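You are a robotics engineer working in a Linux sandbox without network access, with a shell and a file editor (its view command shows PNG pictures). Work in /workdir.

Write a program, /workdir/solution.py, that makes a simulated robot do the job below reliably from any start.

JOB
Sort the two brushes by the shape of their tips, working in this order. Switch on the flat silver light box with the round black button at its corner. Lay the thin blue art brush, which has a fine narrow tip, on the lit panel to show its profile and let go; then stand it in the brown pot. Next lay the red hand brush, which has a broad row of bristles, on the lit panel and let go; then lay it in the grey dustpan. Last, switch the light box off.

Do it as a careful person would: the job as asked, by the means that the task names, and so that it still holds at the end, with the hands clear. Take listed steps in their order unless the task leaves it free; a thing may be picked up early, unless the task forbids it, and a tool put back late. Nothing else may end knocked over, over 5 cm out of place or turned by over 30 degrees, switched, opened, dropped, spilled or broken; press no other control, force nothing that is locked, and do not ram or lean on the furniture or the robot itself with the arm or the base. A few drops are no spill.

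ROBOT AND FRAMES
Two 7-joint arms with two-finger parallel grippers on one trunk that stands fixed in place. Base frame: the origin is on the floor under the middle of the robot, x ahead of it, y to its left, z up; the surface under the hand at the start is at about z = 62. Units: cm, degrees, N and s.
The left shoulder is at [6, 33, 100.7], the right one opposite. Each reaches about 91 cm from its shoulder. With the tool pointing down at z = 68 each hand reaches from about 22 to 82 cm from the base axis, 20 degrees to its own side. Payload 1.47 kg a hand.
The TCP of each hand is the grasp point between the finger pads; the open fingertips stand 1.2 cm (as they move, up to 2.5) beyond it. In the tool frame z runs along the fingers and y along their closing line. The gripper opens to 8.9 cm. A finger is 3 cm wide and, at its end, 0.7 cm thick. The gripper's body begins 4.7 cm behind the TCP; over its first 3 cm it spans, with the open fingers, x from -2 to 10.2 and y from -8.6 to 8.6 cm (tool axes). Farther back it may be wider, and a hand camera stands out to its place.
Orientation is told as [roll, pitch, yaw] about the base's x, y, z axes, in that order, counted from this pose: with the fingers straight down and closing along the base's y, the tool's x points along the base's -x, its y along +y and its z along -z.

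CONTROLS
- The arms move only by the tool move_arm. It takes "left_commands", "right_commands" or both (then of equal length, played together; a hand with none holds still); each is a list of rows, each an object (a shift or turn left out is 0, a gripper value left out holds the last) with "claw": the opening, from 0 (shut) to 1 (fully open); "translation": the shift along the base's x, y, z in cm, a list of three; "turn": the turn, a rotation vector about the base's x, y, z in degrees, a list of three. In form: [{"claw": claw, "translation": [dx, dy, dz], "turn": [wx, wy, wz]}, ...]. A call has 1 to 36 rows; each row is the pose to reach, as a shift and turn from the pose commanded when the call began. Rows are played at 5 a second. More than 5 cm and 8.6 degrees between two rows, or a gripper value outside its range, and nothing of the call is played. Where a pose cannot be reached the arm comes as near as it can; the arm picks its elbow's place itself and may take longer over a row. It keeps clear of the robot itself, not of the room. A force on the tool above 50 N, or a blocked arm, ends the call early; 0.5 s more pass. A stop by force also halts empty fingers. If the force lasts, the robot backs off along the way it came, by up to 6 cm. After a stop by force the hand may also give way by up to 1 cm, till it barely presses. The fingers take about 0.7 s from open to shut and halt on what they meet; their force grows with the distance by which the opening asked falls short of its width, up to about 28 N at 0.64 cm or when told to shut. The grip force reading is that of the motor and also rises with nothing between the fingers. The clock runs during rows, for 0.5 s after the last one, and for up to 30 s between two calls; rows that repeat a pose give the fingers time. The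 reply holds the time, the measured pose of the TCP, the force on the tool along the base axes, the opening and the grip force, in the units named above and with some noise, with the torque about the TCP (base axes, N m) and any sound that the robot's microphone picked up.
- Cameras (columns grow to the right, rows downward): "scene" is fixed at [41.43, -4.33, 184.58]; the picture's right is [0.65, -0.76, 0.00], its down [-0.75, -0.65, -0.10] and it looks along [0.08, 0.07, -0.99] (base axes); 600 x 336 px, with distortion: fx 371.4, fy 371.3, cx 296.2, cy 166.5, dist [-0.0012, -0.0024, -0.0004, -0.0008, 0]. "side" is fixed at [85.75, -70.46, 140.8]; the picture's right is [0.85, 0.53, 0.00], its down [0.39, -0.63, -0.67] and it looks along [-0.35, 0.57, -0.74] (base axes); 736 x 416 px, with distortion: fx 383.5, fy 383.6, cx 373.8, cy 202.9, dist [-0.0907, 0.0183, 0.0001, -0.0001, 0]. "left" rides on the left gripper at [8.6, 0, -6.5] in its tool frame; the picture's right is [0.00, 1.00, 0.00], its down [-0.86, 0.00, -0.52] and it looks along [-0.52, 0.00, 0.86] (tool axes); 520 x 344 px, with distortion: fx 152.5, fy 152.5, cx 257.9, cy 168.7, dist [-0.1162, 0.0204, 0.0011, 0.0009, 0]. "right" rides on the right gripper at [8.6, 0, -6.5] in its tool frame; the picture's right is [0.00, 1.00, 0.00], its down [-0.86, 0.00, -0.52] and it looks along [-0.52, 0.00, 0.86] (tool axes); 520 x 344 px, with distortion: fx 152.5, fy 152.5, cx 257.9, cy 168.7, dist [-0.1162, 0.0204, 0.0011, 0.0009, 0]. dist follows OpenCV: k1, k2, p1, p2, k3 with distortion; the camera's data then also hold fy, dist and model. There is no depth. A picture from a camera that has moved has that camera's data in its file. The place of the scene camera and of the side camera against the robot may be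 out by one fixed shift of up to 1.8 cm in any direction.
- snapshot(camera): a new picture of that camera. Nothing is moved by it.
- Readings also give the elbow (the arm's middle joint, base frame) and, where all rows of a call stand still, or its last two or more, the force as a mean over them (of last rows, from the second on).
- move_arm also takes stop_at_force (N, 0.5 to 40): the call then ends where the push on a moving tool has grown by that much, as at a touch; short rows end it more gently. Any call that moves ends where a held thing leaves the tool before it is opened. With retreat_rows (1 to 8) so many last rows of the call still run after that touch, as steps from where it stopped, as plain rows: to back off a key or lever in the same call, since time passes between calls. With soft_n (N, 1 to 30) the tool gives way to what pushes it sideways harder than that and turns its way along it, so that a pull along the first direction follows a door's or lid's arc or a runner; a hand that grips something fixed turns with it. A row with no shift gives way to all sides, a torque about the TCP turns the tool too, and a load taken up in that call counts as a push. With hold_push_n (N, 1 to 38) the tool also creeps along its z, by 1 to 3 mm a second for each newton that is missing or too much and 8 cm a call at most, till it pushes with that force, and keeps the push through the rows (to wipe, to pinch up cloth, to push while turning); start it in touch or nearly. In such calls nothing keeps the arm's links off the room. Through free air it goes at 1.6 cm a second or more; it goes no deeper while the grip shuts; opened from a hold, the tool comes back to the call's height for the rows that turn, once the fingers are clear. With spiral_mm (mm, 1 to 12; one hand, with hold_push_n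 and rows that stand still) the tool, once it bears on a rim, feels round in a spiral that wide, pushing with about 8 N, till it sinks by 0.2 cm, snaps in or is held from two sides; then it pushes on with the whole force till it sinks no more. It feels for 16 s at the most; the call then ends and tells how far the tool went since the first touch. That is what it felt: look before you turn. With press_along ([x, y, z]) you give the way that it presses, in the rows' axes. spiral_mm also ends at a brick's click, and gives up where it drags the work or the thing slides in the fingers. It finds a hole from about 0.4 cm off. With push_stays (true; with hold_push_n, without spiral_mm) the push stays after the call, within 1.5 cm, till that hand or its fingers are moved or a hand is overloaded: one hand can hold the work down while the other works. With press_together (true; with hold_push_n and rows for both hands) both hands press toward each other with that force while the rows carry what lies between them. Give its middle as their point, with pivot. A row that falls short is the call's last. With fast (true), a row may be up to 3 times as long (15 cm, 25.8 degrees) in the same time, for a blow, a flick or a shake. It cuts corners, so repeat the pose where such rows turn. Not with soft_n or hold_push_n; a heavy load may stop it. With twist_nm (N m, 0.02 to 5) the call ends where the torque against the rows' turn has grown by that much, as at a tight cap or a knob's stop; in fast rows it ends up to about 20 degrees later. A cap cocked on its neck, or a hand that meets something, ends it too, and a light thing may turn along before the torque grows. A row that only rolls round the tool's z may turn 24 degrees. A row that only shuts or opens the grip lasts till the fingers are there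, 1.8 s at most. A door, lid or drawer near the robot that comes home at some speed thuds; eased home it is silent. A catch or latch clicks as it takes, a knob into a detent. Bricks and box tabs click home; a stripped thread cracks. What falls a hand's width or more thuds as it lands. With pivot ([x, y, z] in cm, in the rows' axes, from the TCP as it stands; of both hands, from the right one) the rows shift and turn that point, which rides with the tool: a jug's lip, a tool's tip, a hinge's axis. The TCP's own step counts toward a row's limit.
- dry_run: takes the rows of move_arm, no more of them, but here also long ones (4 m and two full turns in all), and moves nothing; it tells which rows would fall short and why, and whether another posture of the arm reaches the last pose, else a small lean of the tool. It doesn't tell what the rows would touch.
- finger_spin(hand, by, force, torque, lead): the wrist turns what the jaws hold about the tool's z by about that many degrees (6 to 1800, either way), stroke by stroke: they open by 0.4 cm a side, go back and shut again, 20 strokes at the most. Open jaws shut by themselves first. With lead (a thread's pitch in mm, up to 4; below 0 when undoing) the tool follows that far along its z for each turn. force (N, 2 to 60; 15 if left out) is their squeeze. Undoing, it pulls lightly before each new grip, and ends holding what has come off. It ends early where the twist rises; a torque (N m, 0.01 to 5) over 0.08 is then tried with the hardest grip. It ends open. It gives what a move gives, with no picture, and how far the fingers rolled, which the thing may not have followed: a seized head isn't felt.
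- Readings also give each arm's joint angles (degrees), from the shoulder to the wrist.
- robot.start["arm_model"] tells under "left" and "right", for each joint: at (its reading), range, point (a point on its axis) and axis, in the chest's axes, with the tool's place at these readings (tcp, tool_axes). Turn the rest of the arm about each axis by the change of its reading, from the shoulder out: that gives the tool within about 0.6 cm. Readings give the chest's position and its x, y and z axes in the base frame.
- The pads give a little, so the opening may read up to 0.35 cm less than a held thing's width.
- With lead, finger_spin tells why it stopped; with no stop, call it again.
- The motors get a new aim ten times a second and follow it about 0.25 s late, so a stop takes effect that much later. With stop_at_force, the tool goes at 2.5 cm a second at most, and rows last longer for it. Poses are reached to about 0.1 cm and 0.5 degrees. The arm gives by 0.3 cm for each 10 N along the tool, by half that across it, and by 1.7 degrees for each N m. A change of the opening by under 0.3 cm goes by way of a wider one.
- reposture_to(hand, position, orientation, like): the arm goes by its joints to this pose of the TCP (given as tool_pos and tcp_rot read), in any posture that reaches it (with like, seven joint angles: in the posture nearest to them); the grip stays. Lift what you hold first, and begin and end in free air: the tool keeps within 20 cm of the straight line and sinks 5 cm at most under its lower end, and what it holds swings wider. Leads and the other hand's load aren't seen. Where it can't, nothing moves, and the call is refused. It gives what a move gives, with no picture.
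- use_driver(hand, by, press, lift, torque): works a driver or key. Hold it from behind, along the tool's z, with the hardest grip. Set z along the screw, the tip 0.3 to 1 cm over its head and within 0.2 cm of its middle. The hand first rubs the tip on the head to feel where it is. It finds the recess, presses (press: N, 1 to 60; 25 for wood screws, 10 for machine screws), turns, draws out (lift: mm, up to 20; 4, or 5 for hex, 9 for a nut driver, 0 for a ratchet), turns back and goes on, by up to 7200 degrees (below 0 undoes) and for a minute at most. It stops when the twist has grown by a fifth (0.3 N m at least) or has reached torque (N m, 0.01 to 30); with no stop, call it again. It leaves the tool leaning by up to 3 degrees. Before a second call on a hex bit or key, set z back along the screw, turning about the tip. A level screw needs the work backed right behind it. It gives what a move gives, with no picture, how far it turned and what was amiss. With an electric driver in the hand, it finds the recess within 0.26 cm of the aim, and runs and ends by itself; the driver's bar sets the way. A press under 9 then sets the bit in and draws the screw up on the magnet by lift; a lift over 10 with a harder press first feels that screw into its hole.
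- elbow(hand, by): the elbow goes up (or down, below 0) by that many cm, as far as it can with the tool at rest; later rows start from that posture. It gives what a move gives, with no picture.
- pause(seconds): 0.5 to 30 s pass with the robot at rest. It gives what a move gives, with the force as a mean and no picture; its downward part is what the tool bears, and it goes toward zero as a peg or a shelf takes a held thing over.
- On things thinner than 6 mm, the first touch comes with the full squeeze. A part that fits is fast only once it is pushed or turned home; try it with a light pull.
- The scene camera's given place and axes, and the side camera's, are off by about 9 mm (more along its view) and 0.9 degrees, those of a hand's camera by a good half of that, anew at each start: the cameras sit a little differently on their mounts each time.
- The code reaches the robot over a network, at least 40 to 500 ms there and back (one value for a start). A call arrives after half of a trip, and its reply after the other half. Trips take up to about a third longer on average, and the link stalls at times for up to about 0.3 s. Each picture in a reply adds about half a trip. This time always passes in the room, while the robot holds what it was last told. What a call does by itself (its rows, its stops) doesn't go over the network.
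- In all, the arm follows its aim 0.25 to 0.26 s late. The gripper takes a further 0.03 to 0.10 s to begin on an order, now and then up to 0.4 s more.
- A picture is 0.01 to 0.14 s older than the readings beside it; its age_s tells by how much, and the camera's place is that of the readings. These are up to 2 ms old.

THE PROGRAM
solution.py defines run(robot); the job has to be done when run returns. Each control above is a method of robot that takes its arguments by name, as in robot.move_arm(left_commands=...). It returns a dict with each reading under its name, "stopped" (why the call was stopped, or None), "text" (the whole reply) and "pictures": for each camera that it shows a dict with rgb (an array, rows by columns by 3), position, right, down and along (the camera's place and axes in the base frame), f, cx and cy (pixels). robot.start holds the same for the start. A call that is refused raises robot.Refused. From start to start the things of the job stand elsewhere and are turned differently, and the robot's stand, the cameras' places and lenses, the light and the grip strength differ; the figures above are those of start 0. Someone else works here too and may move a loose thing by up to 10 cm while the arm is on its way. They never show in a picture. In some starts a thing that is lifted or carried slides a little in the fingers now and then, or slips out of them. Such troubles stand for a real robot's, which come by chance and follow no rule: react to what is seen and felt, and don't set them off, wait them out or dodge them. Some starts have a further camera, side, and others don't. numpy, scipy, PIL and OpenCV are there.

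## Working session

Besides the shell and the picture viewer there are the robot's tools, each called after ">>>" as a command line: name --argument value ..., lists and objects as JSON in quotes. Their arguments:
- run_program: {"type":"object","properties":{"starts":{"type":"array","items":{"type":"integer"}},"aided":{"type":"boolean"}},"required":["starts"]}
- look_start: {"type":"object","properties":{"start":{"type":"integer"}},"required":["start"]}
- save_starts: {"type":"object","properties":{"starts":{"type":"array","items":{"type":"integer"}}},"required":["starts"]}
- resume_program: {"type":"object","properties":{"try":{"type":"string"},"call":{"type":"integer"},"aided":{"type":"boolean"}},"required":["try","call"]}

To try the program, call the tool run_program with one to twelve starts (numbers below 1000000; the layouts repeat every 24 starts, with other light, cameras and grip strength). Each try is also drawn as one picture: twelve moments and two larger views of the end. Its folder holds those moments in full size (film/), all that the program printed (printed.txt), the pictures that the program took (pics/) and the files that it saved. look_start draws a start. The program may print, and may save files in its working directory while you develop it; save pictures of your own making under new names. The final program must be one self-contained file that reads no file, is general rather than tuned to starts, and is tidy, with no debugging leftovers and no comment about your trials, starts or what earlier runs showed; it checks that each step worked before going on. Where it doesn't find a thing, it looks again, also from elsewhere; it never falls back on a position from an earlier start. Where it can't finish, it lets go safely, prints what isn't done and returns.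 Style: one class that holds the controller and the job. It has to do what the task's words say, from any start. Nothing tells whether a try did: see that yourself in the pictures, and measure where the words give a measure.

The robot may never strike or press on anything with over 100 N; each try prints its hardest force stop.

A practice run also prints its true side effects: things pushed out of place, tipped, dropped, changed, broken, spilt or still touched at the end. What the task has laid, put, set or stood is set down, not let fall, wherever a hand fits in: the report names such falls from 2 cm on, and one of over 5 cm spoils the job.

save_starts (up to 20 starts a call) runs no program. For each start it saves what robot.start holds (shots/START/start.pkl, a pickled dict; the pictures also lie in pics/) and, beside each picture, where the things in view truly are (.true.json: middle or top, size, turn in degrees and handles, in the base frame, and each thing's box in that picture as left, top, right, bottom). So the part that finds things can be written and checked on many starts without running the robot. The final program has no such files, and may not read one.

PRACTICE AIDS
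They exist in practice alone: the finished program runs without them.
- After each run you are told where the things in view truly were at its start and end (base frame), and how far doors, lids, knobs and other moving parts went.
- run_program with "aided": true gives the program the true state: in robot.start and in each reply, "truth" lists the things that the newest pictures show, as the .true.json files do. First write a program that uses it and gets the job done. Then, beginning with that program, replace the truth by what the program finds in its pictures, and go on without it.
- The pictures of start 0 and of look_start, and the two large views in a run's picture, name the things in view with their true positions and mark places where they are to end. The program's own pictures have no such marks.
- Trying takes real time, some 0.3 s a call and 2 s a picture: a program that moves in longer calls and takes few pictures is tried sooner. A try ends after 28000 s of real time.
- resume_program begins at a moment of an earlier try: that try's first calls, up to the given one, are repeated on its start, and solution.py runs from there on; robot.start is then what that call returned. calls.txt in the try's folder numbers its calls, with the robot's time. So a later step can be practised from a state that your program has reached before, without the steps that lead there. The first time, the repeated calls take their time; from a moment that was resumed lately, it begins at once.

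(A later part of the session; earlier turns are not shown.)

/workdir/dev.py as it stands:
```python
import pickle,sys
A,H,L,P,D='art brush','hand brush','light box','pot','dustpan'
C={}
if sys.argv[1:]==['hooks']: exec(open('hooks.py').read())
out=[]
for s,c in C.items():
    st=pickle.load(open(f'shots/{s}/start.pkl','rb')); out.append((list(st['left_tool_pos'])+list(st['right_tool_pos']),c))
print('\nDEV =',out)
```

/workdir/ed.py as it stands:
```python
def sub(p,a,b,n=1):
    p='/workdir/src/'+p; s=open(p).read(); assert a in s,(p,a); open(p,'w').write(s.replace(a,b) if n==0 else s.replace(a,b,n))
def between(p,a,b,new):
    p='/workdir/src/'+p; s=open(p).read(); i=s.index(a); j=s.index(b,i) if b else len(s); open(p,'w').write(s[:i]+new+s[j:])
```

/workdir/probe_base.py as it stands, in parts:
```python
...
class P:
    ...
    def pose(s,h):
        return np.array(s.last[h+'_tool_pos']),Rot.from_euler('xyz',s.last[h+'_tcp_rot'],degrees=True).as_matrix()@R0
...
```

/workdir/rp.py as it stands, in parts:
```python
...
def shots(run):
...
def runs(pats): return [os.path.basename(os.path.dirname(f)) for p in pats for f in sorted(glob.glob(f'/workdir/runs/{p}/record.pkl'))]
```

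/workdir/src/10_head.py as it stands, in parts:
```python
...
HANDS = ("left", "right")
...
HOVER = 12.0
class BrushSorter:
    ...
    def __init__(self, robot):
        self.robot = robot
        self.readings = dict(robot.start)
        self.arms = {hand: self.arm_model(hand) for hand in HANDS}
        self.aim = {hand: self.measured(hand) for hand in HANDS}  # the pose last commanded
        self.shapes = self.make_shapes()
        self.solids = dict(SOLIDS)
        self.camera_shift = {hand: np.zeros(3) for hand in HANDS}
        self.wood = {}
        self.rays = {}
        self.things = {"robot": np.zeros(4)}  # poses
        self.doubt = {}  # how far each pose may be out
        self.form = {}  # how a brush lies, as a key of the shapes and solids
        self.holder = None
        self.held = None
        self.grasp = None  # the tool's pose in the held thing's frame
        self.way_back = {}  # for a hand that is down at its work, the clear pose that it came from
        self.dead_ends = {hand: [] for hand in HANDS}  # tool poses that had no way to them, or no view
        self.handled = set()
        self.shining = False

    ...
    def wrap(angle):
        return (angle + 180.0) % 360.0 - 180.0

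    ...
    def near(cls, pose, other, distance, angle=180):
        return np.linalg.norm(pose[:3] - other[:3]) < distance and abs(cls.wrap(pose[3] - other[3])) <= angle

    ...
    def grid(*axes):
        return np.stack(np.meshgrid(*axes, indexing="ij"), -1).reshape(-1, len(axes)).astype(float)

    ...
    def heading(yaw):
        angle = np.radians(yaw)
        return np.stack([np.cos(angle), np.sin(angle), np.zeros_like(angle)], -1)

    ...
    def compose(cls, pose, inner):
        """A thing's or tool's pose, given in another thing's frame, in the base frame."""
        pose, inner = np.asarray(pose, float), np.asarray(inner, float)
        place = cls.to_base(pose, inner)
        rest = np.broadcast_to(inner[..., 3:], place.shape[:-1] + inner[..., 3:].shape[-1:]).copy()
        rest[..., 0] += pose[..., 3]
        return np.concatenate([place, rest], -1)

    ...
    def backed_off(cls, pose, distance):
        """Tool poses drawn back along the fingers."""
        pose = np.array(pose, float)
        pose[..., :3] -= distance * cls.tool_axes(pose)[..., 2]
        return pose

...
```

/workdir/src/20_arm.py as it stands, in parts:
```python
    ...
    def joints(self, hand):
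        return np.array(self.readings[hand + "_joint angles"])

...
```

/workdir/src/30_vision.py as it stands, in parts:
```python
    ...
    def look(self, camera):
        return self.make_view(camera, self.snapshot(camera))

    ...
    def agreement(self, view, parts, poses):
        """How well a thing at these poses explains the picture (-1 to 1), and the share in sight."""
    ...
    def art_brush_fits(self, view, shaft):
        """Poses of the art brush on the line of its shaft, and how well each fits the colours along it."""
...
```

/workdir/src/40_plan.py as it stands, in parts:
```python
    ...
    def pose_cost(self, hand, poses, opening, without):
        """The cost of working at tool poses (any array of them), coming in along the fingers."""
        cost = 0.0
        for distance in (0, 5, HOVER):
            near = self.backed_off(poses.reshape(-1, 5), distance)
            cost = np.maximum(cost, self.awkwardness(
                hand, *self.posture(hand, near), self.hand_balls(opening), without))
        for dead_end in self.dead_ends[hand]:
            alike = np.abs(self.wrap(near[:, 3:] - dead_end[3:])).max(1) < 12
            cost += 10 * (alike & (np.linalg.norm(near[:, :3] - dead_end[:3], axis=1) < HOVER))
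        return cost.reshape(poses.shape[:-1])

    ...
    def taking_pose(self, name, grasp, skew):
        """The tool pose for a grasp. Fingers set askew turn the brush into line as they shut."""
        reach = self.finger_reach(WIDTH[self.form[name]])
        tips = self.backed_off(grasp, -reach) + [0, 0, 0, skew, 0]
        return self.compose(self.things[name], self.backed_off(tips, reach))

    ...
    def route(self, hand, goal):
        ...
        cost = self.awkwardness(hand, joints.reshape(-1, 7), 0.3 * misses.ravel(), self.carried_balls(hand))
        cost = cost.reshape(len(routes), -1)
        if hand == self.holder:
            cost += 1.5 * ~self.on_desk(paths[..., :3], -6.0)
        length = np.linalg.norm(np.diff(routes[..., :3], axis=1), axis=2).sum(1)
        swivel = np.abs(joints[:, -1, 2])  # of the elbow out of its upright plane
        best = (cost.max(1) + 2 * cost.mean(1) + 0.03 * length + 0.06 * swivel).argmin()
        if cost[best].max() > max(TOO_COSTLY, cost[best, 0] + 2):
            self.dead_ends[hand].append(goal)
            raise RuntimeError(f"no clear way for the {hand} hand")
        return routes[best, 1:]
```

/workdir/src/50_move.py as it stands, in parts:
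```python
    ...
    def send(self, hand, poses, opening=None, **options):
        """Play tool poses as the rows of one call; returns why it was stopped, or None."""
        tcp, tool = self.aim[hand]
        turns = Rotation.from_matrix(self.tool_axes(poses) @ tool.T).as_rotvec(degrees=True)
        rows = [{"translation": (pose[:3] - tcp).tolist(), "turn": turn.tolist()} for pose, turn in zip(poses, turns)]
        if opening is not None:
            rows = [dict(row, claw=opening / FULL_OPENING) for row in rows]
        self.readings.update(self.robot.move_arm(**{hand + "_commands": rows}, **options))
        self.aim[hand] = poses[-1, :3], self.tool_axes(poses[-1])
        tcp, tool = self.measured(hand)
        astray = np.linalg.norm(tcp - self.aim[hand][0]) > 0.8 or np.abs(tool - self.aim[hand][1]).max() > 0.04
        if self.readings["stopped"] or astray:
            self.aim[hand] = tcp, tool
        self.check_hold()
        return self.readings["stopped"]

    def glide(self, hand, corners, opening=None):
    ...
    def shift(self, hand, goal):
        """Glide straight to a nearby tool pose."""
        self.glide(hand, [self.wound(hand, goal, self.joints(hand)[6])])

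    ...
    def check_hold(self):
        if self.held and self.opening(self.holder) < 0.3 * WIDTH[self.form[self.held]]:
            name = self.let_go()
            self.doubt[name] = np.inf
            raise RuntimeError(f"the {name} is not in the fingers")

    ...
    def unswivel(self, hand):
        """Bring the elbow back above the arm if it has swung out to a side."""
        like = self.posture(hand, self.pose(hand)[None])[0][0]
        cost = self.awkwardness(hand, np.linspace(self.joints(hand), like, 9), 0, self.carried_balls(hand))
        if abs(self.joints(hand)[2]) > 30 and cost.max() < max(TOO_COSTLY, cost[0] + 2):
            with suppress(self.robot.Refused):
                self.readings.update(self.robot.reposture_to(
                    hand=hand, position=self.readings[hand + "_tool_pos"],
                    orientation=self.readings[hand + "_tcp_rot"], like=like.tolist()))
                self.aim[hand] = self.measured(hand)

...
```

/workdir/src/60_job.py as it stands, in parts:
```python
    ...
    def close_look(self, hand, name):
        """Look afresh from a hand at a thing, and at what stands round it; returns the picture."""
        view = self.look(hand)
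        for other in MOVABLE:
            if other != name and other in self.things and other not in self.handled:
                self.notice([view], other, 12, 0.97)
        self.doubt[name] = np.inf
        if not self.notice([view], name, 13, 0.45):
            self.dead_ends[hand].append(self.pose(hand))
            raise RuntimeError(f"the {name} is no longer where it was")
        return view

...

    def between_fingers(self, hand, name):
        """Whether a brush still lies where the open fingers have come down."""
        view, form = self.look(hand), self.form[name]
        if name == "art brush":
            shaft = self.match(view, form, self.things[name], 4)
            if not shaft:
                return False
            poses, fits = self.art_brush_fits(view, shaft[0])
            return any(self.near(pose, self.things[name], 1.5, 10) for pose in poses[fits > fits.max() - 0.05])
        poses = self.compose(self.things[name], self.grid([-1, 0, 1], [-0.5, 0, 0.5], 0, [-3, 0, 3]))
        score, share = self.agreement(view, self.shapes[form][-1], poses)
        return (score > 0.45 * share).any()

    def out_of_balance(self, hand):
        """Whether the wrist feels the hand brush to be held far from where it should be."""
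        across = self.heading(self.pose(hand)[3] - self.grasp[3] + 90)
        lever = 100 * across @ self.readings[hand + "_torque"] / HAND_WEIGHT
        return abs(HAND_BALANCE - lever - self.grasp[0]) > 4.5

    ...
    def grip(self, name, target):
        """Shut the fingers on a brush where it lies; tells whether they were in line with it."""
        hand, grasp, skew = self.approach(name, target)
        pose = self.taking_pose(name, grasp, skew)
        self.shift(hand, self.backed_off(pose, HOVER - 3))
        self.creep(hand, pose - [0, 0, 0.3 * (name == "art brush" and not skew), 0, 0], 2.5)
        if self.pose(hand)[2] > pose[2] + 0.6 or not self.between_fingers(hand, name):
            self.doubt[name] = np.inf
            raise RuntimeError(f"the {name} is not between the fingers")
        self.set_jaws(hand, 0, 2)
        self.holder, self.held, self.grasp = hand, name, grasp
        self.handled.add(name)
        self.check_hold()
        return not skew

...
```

View /workdir/v/a.jpg

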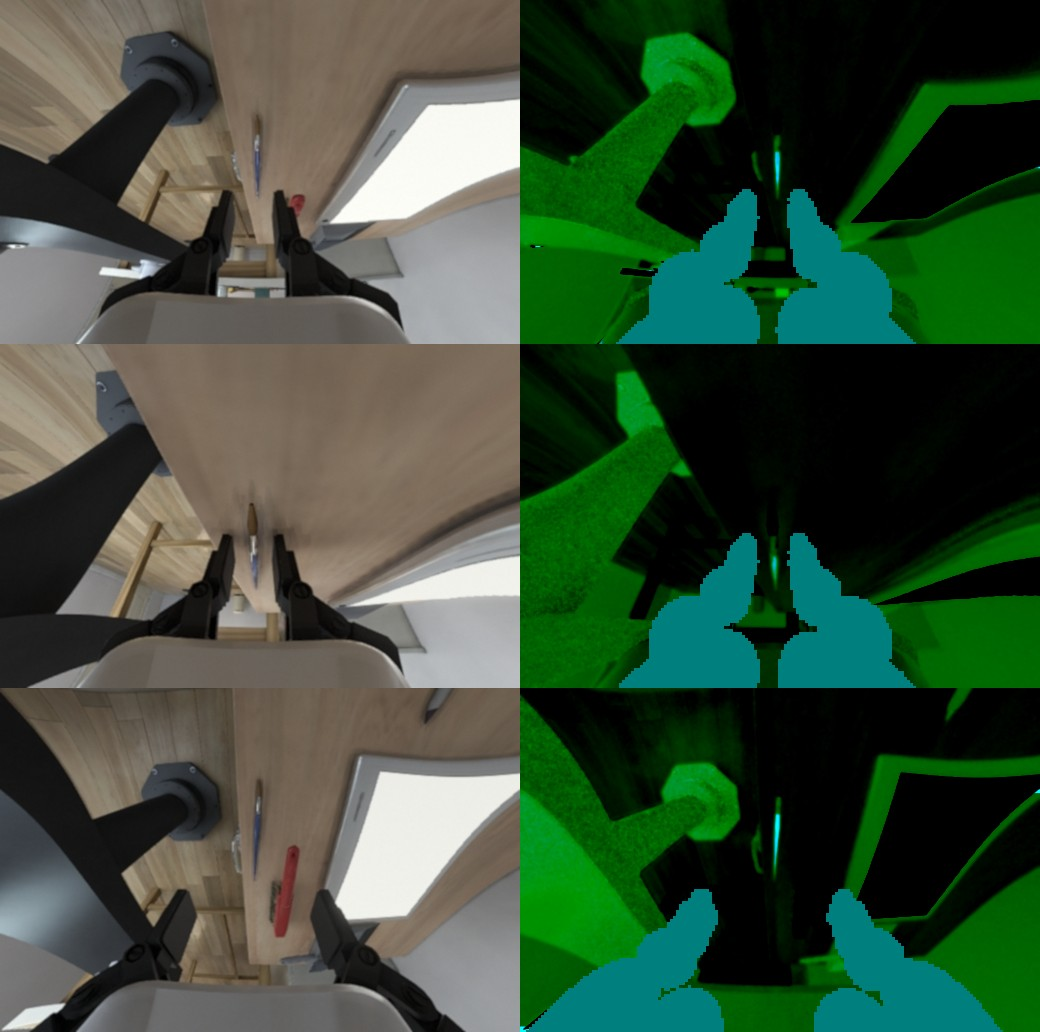

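```bash
cd /workdir; python3 - <<'E'
from ed import *
between('60_job.py','    def between_fingers(','    def out_of_balance','''    def between_fingers(self, hand, name):
        """Whether a brush still lies where the open fingers have come down."""
        expected = self.things[name]
        if self.near(expected, self.missed, 1.5, 8):  # it has been found again at that very place
            return True
        view = self.look(hand)
        least_score, *_, parts = self.shapes[self.form[name]]
        poses = self.compose(expected, self.grid([-1, 0, 1], np.linspace(-0.8, 0.8, 9), 0, np.linspace(-3, 3, 5)))
        score, share = self.agreement(view, parts, poses)
        there = (score > 0.7 * least_score * share).any()
        if there and name == "art brush":
            poses, fits = self.art_brush_fits(view, poses[score.argmax()])
            there = any(self.near(pose, expected, 1.5, 10) for pose in poses[fits > fits.max() - 0.05])
        if not there:
            self.missed = expected
        return there

''')
sub('10_head.py','''        self.dead_ends = {hand: [] for hand in HANDS}  # tool poses that had no way to them, or no view
''','''        self.shunned = {hand: [] for hand in HANDS}  # tool poses that led to nothing, each with a cost
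        self.missed = np.zeros(4)  # where a brush was last not seen between the fingers
''')
sub('40_plan.py','''        for dead_end in self.dead_ends[hand]:
            alike = np.abs(self.wrap(near[:, 3:] - dead_end[3:])).max(1) < 12
            cost += 10 * (alike & (np.linalg.norm(near[:, :3] - dead_end[:3], axis=1) < HOVER))
''','''        for failed, penalty in self.shunned[hand]:
            alike = np.abs(self.wrap(near[:, 3:] - failed[3:])).max(1) < 12
            cost += penalty * (alike & (np.linalg.norm(near[:, :3] - failed[:3], axis=1) < HOVER))
''')
sub('40_plan.py','self.dead_ends[hand].append(goal)','self.shunned[hand].append((goal, 10))')
sub('60_job.py','self.dead_ends[hand].append(self.pose(hand))','self.shunned[hand].append((self.pose(hand), 4))')
sub('60_job.py','''        pose = self.taking_pose(name, grasp, skew)
        self.shift(hand, self.backed_off(pose, HOVER - 3))
''','''        pose = self.taking_pose(name, grasp, skew)
        self.shunned[hand].append((self.pose(hand), 1.5))  # till it has worked
        self.shift(hand, self.backed_off(pose, HOVER - 3))
''')
sub('60_job.py','''        self.check_hold()
        return not skew''','''        self.check_hold()
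        self.shunned[hand].pop()
        return not skew''')
sub('50_move.py','''        if abs(self.joints(hand)[2]) > 30 and cost.max()''','''        if abs(self.joints(hand)[2]) > 30 and abs(like[6]) < 168 and cost.max()''')
E
cat > eb.py <<'E'
import sys; from rp import *
rng=np.random.default_rng(0)
for run in runs(sys.argv[1:]):
    for e in shots(run):
        if 'between_fingers' not in e['why']: continue
        B,v,p=e['make'](); o=B.pose(e['camera'])
        name=min(('art brush','hand brush'),key=lambda n:np.linalg.norm(o[:2]-B.things[n][:2]))
        B.look=lambda h:v; P=B.things[name].copy(); out=''
        least,*_,parts=B.shapes[B.form[name]]; s,sh=B.agreement(v,parts,B.compose(P,B.grid([-1,0,1],np.linspace(-.8,.8,9),0,np.linspace(-3,3,5))))
        for d in range(-10,11):
            B.missed=np.zeros(4); B.things[name]=B.compose(P,[d,0,0,0]); out+='#' if B.between_fingers(e['camera'],name) else '.'
        n=0
        for k in range(30):
            B.missed=np.zeros(4); B.things[name]=B.compose(P,[*(rng.uniform(5,10)*B.heading(rng.uniform(0,360))),rng.uniform(-15,15)]); n+=B.between_fingers(e['camera'],name)
        print(run,e['call'],B.form[name],f'{(s/sh).max():.2f}',out,n)
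E
python3 eb.py '022*' '020*'
```

```text
022_start64 22 art brush 0.83 ......######......... 0
022_start64 37 art brush 0.94 ........#####........ 0
022_start64 56 hand brush 0.87 ##################### 5
022_start64 71 hand brush 0.82 ##################### 4
022_start65 21 art brush 0.81 .....#########....... 1
022_start65 33 art brush 0.93 ........#####........ 0
022_start65 49 hand brush 0.74 ##################### 1
022_start65 61 hand brush 0.74 ##################### 3
022_start66 29 art brush 0.21 ........#####........ 0
022_start66 37 art brush 0.20 ........#####........ 0
022_start66 45 art brush 0.18 ........#####........ 2
022_start66 53 art brush 0.21 ........#####........ 1
022_start66 61 art brush 0.18 ........#####........ 0
022_start66 69 art brush 0.21 ........#####........ 1
022_start67 23 art brush 0.87 ........############# 4
022_start67 36 art brush 0.95 ........#####........ 2
022_start67 53 hand brush 0.70 ##################### 4
022_start67 70 hand brush 0.65 .#################### 2
020_start37 24 art brush -0.16 .................###. 0
020_start37 36 art brush 0.81 .......#######....... 0
020_start37 45 art brush 0.32 ........#####........ 0
020_start37 58 art brush 0.97 ........######....... 1
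020_start37 77 hand brush 0.74 ##################### 4
020_start37 104 brush on its back 0.88 ....#############.... 3
020_start37 116 brush on its back 0.82 .################.... 3
020_start38 23 art brush 0.87 .......######........ 1
020_start38 38 art brush -0.18 ..................... 3
020_start38 50 art brush 0.92 .......#######....... 1
020_start40 23 art brush 0.86 .......######........ 0
020_start40 38 art brush 0.96 ........#####........ 0
020_start40 57 hand brush 0.92 ##################### 8
020_start40 70 hand brush 0.85 ##################### 2
020_start40 84 brush on its back 0.95 ..#################.. 7
```

```bash
cd /workdir && ls && cat fz1.txt | tail -30; ps aux | grep -c fz.py; cat build.sh; cat fz.sh
```

```text
bd.py
build.sh
debug_tail.py
dev.py
dm.py
ds.py
e2.sh
eb.py
ec.py
ed.py
ef.py
eg.py
eg1.txt
eg2.txt
es.py
ev.py
f.txt
f1.txt
f2.txt
fz.py
fz.sh
fz1.txt
hooks.py
kin.py
layouts.pkl
lg.py
m.py
mm.py
mont.py
pics
probe_base.py
res0.pkl
res16.pkl
rp.py
runs
sb.sh
shots
solution.py
src
start0
t1.py
t10.py
t2.py
t3.py
t4.py
t5.py
t6.py
t7.py
t8.py
t9.py
tab.py
tp.py
tv.py
tvs.py
v
vis.py
3
#!/bin/bash
cd /workdir
if [ "$1" = final ]; then cat src/*.py > solution.py; else cat src/*.py debug_tail.py > solution.py; python3 dev.py $1 >> solution.py; fi
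python3 -c "import solution" && wc -l solution.py
#!/bin/bash
# fz.sh first count level
export OMP_NUM_THREADS=1 OPENBLAS_NUM_THREADS=1; cd /workdir; h=$(($1+$2/2))
python3 fz.py $1 $h $3 > f1.txt 2>&1 & python3 fz.py $h $(($1+$2)) $3 > f2.txt 2>&1; wait
cat f1.txt f2.txt > f.txt; echo "ok $(grep -c '^[0-9]* ok' f.txt) of $(wc -l < f.txt); swivel: $(grep -o 'sw [0-9]*' f.txt | cut -c4- | sort -n | tr '\n' ' ')"
grep "FAIL\|\['\|short\|no clear\|no way\|Error\|well within\|still" f.txt | sed 's/  */ /g; s/\.\]/]/g; s/\. / /g; s/art brush/A/g; s/hand brush/H/g' | cut -c1-${W:-300}
```

```bash
cd /workdir && cat src/10_head.py src/20_arm.py
```

```text
"""Sort two brushes by the shape of their tips, showing each on a light box first.

Units are cm and degrees in the base frame. A tool pose is [x, y, z, yaw, tilt]: yaw is the
heading that the hand camera faces, and a positive tilt swings the fingers toward it.
A thing's pose is [x, y, z of what it rests on, yaw].
"""
from contextlib import suppress

import cv2
import numpy as np
from scipy.spatial.transform import Rotation

HANDS = ("left", "right")
CAMERAS = ("scene", *HANDS)
SIDE = {"left": 1, "right": -1}
DESK_Z = 62.0
DESK_HALF = np.array([34.75, 48.5])
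FULL_OPENING = 8.9
TOOL_DOWN = np.diag([-1.0, 1.0, -1.0])
FINGERTIPS = np.array([[1.5, -4.8, 0.93], [1.5, 4.8, 0.93]])  # as the hand camera sees them, open
# Balls that fill an arm's links: a joint, a radius, and shifts from that joint along the last five axes.
LINK_BALLS = np.array([
    (1, 8.0, 0, 0, 0, 0, 0), (1, 8.0, -10, 0, 0, 0, 0), (1, 7.0, -20, 0, 0, 0, 0), (2, 7.0, 0, 0, 0, 0, 0),
    (3, 6.5, 0, 0, 0, 0, 0), (3, 6.5, 0, 7.5, 0, 0, 0), (4, 7.0, 0, 5, 30, 0, 0), (4, 6.5, 0, 0, 24, 0, 0),
    (4, 6.0, 0, 0, 16, 2, 0), (4, 5.0, 0, 0, 8, 8, 0), (5, 5.5, 0, 0, 0, 7.5, 0), (5, 6.0, 0, 0, 0, 0, 0),
    (6, 6.0, 0, 0, 0, 0, 9)])
WOOD_TONE = np.array([4.89, 4.72, 4.565])  # log colour of the desk under neutral light

BOX_HEIGHT = 2.2
BOX_HALF = np.array([16.0, 21.0])
BUTTON = np.array([-14.0, -16.5, 2.4])  # in the light box's frame
PANEL_MIDDLE = np.array([0.9, 0.0, BOX_HEIGHT])
PANEL_HALF = np.array([12.6, 18.5])
POT_RADIUS, POT_HEIGHT, POT_FLOOR = 3.8, 8.5, 0.7
PAN_FLOOR = 0.3
ART_HALF, ART_RADIUS = 11.25, 0.45  # the art brush's x points to its tip
ART_PROFILE = np.array([  # along it, over shaft, ferrule and hairs: how blue it looks, and how dark
    [-11.6, -10.8, -5.0, 2.0, 4.6, 5.3, 7.7, 8.5, 10.0, 11.5],
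    [0.0, 0.15, 0.55, 0.85, 0.7, 0.2, 0.15, -0.25, -0.25, 0.0],
    [0.0, 0.2, 0.5, 0.7, 0.6, 0.3, 0.25, 0.6, 0.5, 0.0]])
PAN_MIDDLE = np.array([3.7, 0.0, PAN_FLOOR])  # the dustpan's x points to its lip
HAND_WEIGHT, HAND_BALANCE = 2.3, 3.7  # the hand brush's weight in N, and where along it that acts
ON_SIDE = {"brush on its left": 1, "brush on its right": -1}  # the hand brush on a side: where its back faces in y
LEAN = 12.0  # of the art brush as it is let go in the pot

# What to keep clear of: the margin wanted, and blocks (middle, half sizes, rounding) in the thing's frame.
SOLIDS = {
    "robot": (4.0, [(0, 0, 37, 15, 46, 37, 0)]),
    "desk": (6.0, [(0, 97, 50, 200, 40, 150, 0), (76, 0, 50, 40, 200, 150, 0),  # the walls of its corner
                   (0, -101, 0, 200, 40, 18, 0), (-90, -101, 0, 50, 40, 45, 0)]),  # the bench beside it
    "light box": (1.5, [(0, 0, 1.1, 16, 21, 1.1, 0)]),
    "pot": (2.0, [(0, 0, 4.25, 0, 0, 4.25, POT_RADIUS)]),
    "dustpan": (2.0, [(-3.9, 0, 2.9, 0.8, 12.2, 2.9, 0), (-10.6, 0, 5.5, 6.6, 1.3, 1, 0)]
                + [(x, y, top / 2, 2.2, 0.4, top / 2, 0) for y in (-11.8, 11.8)
                   for x, top in ((-2, 5.5), (2.4, 5.2), (6.8, 3.4), (11.2, 1.6))]),
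    "art brush": (1.0, [(0, 0, ART_RADIUS, ART_HALF, ART_RADIUS, ART_RADIUS, 0)]),
    "standing brush": (3.0, [(0, 0, 12, 0, 0, 12, 11)]),
    "hand brush": (2.0, [(6.3, 0, 3.9, 7.9, 1.8, 3.9, 0), (-7.8, 0, 6.5, 6.4, 1.2, 1.2, 0)]),  # x to its head
    "brush on its back": (2.0, [(6.3, 0, 3.4, 7.9, 1.8, 3.4, 0), (-7.8, 0, 1.2, 6.4, 1.2, 1.2, 0)]),
    **{form: (2.0, [(6.3, 0, 1.8, 7.9, 3.0, 1.8, 0), (-7.8, 3.7 * back, 3.0, 6.4, 1.0, 0.6, 0)])
       for form, back in ON_SIDE.items()},
}
LOOKS = {"light box": ("light box", "lit panel")}
LOOKS_ONCE_HANDLED = {"art brush": ("art brush", "standing brush"),
                      "hand brush": ("hand brush", "brush on its back", *ON_SIDE)}
TOO_COSTLY = 14.0
MOVABLE = ("pot", "dustpan", "hand brush", "art brush")
HOME = {"art brush": "pot", "hand brush": "dustpan"}
WIDTH = {"art brush": 0.9, "hand brush": 3.6, "brush on its back": 3.6, **dict.fromkeys(ON_SIDE, 6.0)}
TIP_HEIGHTS = {"art brush": [0.12], "hand brush": [3.8], "brush on its back": [1.0, 2.5],
               **dict.fromkeys(ON_SIDE, [0.7, 2.5])}  # of the fingers above a brush's support, the best first
SKEWS = {"art brush": (0, -25, 25, -45, 45), "hand brush": (0, -15, 15, -30, 30),
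         "brush on its back": (0, -25, 25)}
FINGER_CORNER = 1.3
HOVER = 12.0


class BrushSorter:
    """Finds the things with the cameras, plans on a model of the arms, and does the job."""

    def __init__(self, robot):
        self.robot = robot
        self.readings = dict(robot.start)
        self.arms = {hand: self.arm_model(hand) for hand in HANDS}
        self.aim = {hand: self.measured(hand) for hand in HANDS}  # the pose last commanded
        self.shapes = self.make_shapes()
        self.solids = dict(SOLIDS)
        self.camera_shift = {hand: np.zeros(3) for hand in HANDS}
        self.wood = {}
        self.rays = {}
        self.things = {"robot": np.zeros(4)}  # poses
        self.doubt = {}  # how far each pose may be out
        self.form = {}  # how a brush lies, as a key of the shapes and solids
        self.holder = None
        self.held = None
        self.grasp = None  # the tool's pose in the held thing's frame
        self.way_back = {}  # for a hand that is down at its work, the clear pose that it came from
        self.shunned = {hand: [] for hand in HANDS}  # tool poses that led to nothing, each with a cost
        self.missed = np.zeros(4)  # where a brush was last not seen between the fingers
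        self.handled = set()
        self.shining = False

    # ------------------------------------------------------------------ geometry

    @staticmethod
    def ramp(value, low, high):
        return np.clip((value - low) / (high - low), 0.0, 1.0)

    @staticmethod
    def wrap(angle):
        return (angle + 180.0) % 360.0 - 180.0

    @classmethod
    def near(cls, pose, other, distance, angle=180):
        return np.linalg.norm(pose[:3] - other[:3]) < distance and abs(cls.wrap(pose[3] - other[3])) <= angle

    @staticmethod
    def grid(*axes):
        return np.stack(np.meshgrid(*axes, indexing="ij"), -1).reshape(-1, len(axes)).astype(float)

    @staticmethod
    def heading(yaw):
        angle = np.radians(yaw)
        return np.stack([np.cos(angle), np.sin(angle), np.zeros_like(angle)], -1)

    @staticmethod
    def to_base(pose, point):
        """Points of a thing's frame in the base frame."""
        pose, point = np.asarray(pose), np.asarray(point)
        cos, sin = np.cos(np.radians(pose[..., 3])), np.sin(np.radians(pose[..., 3]))
        return np.stack([pose[..., 0] + cos * point[..., 0] - sin * point[..., 1],
                         pose[..., 1] + sin * point[..., 0] + cos * point[..., 1],
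                         pose[..., 2] + point[..., 2]], -1)

    @staticmethod
    def to_local(pose, point):
        """Points of the base frame in a thing's frame."""
        cos, sin = np.cos(np.radians(pose[3])), np.sin(np.radians(pose[3]))
        return (np.asarray(point) - pose[:3]) @ np.array([[cos, -sin, 0], [sin, cos, 0], [0, 0, 1]])

    @classmethod
    def compose(cls, pose, inner):
        """A thing's or tool's pose, given in another thing's frame, in the base frame."""
        pose, inner = np.asarray(pose, float), np.asarray(inner, float)
        place = cls.to_base(pose, inner)
        rest = np.broadcast_to(inner[..., 3:], place.shape[:-1] + inner[..., 3:].shape[-1:]).copy()
        rest[..., 0] += pose[..., 3]
        return np.concatenate([place, rest], -1)

    @classmethod
    def backed_off(cls, pose, distance):
        """Tool poses drawn back along the fingers."""
        pose = np.array(pose, float)
        pose[..., :3] -= distance * cls.tool_axes(pose)[..., 2]
        return pose

    @classmethod
    def tool_axes(cls, pose):
        """The tool's x, y and z as columns."""
        pose = np.asarray(pose, float)
        ahead, tilt = cls.heading(pose[..., 3]), np.radians(pose[..., 4:5])
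        up = np.array([0.0, 0.0, 1.0])
        x = -np.cos(tilt) * ahead - np.sin(tilt) * up
        z = np.sin(tilt) * ahead - np.cos(tilt) * up
        return np.stack([x, np.cross(z, x), z], -1)

    # ------------------------------------------------------------------ model of the arms

    def arm_model(self, hand):
        model = self.robot.start["arm_model"][hand]
        chest = np.array(self.readings["chest position"])
        turn = np.array(self.readings["chest axes"])
        axes = np.array(model["axis"]) @ turn
        return {"at": np.array(model["at"]), "range": np.array(model["range"]),
                "points": np.array(model["point"]) @ turn + chest,
                "axes": axes / np.linalg.norm(axes, axis=1, keepdims=True),
                "tcp": np.array(model["tcp"]) @ turn + chest,
                "tool": (np.array(model["tool_axes"]) @ turn).T}

    def joints(self, hand):
        return np.array(self.readings[hand + "_joint angles"])

    def opening(self, hand):
        return self.readings[hand + "_width"]

    def measured(self, hand):
        """The TCP's place and axes."""
        turn = Rotation.from_euler("xyz", self.readings[hand + "_tcp_rot"], degrees=True)
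        return np.array(self.readings[hand + "_tool_pos"]), turn.as_matrix() @ TOOL_DOWN

    def pose(self, hand):
        _, pitch, yaw = self.readings[hand + "_tcp_rot"]
        pose = np.array([*self.readings[hand + "_tool_pos"], yaw, -pitch])
        return self.wound(hand, pose, self.joints(hand)[6])

    def azimuth(self, hand, pose):
        offset = pose[..., :2] - self.arms[hand]["points"][1, :2]
        return np.degrees(np.arctan2(offset[..., 1], offset[..., 0]))

    def wound(self, hand, pose, wrist=0.0):
        """Poses with yaw counted as the last joint winds, so that a steady turn keeps off its stops."""
        pose = np.array(pose, float)
        middle = self.azimuth(hand, pose) + SIDE[hand] * (wrist + 180)
        pose[..., 3] = middle + self.wrap(pose[..., 3] - middle)
        return pose

    def chain(self, hand, joints):
        """TCP, tool axes, and each joint's point and axis, for rows of joint angles."""
        arm = self.arms[hand]
        turn = np.tile(np.eye(3), (len(joints), 1, 1))
        shift = np.zeros((len(joints), 3))
        points, axes = [], []
        for point, axis, angle in zip(arm["points"], arm["axes"], np.radians(joints - arm["at"]).T):
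            points.append(turn @ point + shift)
            axes.append(turn @ axis)
            cross = np.cross(np.eye(3), axis)
            angle = angle[:, None, None]
            turn = turn @ (np.eye(3) + np.sin(angle) * cross + (1 - np.cos(angle)) * (cross @ cross))
            shift = points[-1] - turn @ point
        return turn @ arm["tcp"] + shift, turn @ arm["tool"], np.stack(points, 1), np.stack(axes, 1)

    def follow(self, hand, joints, paths, swivel=1.0):
        """Joint angles and misses along tool paths [path, step, 5], by least joint motion.

        That is how the arm itself moves; with swivel 0 the third joint is held still.
        """
        joints = np.tile(joints, (len(paths), 1)) if joints.ndim == 1 else joints
        ease = np.array([1, 1, swivel, 1, 1, 1, 1])
        trail, misses = [], []
        for goal in paths.transpose(1, 0, 2):
            goal_axes = self.tool_axes(goal)
            for _ in range(2):
                tcp, tool, points, axes = self.chain(hand, joints)
                twist = np.cross(tool, goal_axes, axis=1).sum(2) / 2
                error = np.hstack([goal[:, :3] - tcp, 30 * twist])
                rates = np.concatenate([np.cross(axes, tcp[:, None] - points), 30 * axes], 2) * ease[:, None]
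                normal = rates.transpose(0, 2, 1) @ rates + np.eye(6)
                step = np.degrees(rates @ np.linalg.solve(normal, error[..., None]))[..., 0] * ease
                joints = joints + step / np.maximum(1, np.abs(step).max(1, keepdims=True) / 25)
            trail.append(joints)
            misses.append(np.linalg.norm(error, axis=1))
        return np.stack(trail, 1), np.stack(misses, 1)

    def posture(self, hand, poses):
        """Joint angles and misses for rows of tool poses, with the elbow straight above the arm."""
        azimuth = self.azimuth(hand, poses)
        joints = np.tile([0.0, 25, 0, 105, 0, 50, 0], (len(poses), 1))
        joints[:, 0] = -SIDE[hand] * azimuth
        joints[:, 6] = self.wrap(SIDE[hand] * (poses[:, 3] - azimuth) - 180)
        trail, misses = self.follow(hand, joints, np.repeat(poses[:, None], 4, 1), swivel=0.0)
        return trail[:, -1], misses[:, -1]

    @staticmethod
    def finger_reach(opening):
        """How far the fingertips stand beyond the TCP."""
        return np.sqrt(5.5 ** 2 - (opening / 2 - 0.9) ** 2) - 3.0

    def hand_balls(self, opening):
        """Balls [x, y, z, radius] that fill the gripper and its camera, in the tool frame."""
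        tip, inner = self.finger_reach(opening), opening / 2
        finger = [(x, inner + 0.4, tip - 0.6, 0.55) for x in (-1, 0, 1)]
        finger += [(x, inner + 0.6, tip - back, 0.75) for x in (-0.8, 0.8) for back in (1.6, 2.7)]
        finger += [(x, inner + 1.1, tip - 4.1, 1.1) for x in (-0.6, 0.6)]
        finger += [(0, inner + 2.6, tip - 6.1, 1.5), (0, inner / 2 + 3.0, tip / 2 - 7.6, 1.7),
                   (0, inner / 2 + 1.2, tip / 2 - 6.4, 1.4), (0, 2.4, -10.6, 3.7)]
        body = [(0, 0, -15, 4.6), (-5, 0, -12, 3.6), (0, 0, -20, 5.0),
                (5, 0, -13, 2.0), (7, 0, -10.5, 1.8), (8.6, 0, -7.3, 2.6)]
        return np.array(finger + [(x, -y, z, r) for x, y, z, r in finger] + body)

    def arm_balls(self, hand, joints, carried):
        """Balls [row, ball, 4] that fill the arm's links, followed by those riding on the tool."""
        tcp, tool, points, axes = self.chain(hand, joints)
        links = points[:, LINK_BALLS[:, 0].astype(int)] + SIDE[hand] * LINK_BALLS[:, 2:] @ axes[:, 2:]
        riding = tcp[:, None] + carried[:, :3] @ tool.transpose(0, 2, 1)
        middles, radii = np.concatenate([links, riding], 1), np.append(LINK_BALLS[:, 1], carried[:, 3])
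        return np.dstack([middles, np.broadcast_to(radii, middles.shape[:2])])

    def thing_balls(self, name):
        """Balls that fill a brush, in its own frame."""
        balls = []
        for block in self.solids[self.form.get(name, name)][1]:
            middle, half = np.array(block[:3]), np.array(block[3:6])
            radius = half.min()
            spans = [np.linspace(-h, h, 1 + int(np.ceil(h))) for h in half - radius]
            balls.append(self.grid(*spans, radius) + [*middle, 0])
        return np.vstack(balls)

    def carried_balls(self, hand):
        """What the hand holds and the gripper itself, in the tool frame."""
        balls = self.hand_balls(self.opening(hand))
        if hand != self.holder:
            return balls
        load = self.thing_balls(self.held)
        load[:, :3] = (load[:, :3] - self.grasp[:3]) @ self.tool_axes(self.grasp)
        return np.vstack([load, balls])

    def present_balls(self, hand):
        return self.arm_balls(hand, self.joints(hand)[None], self.carried_balls(hand))[0]
```

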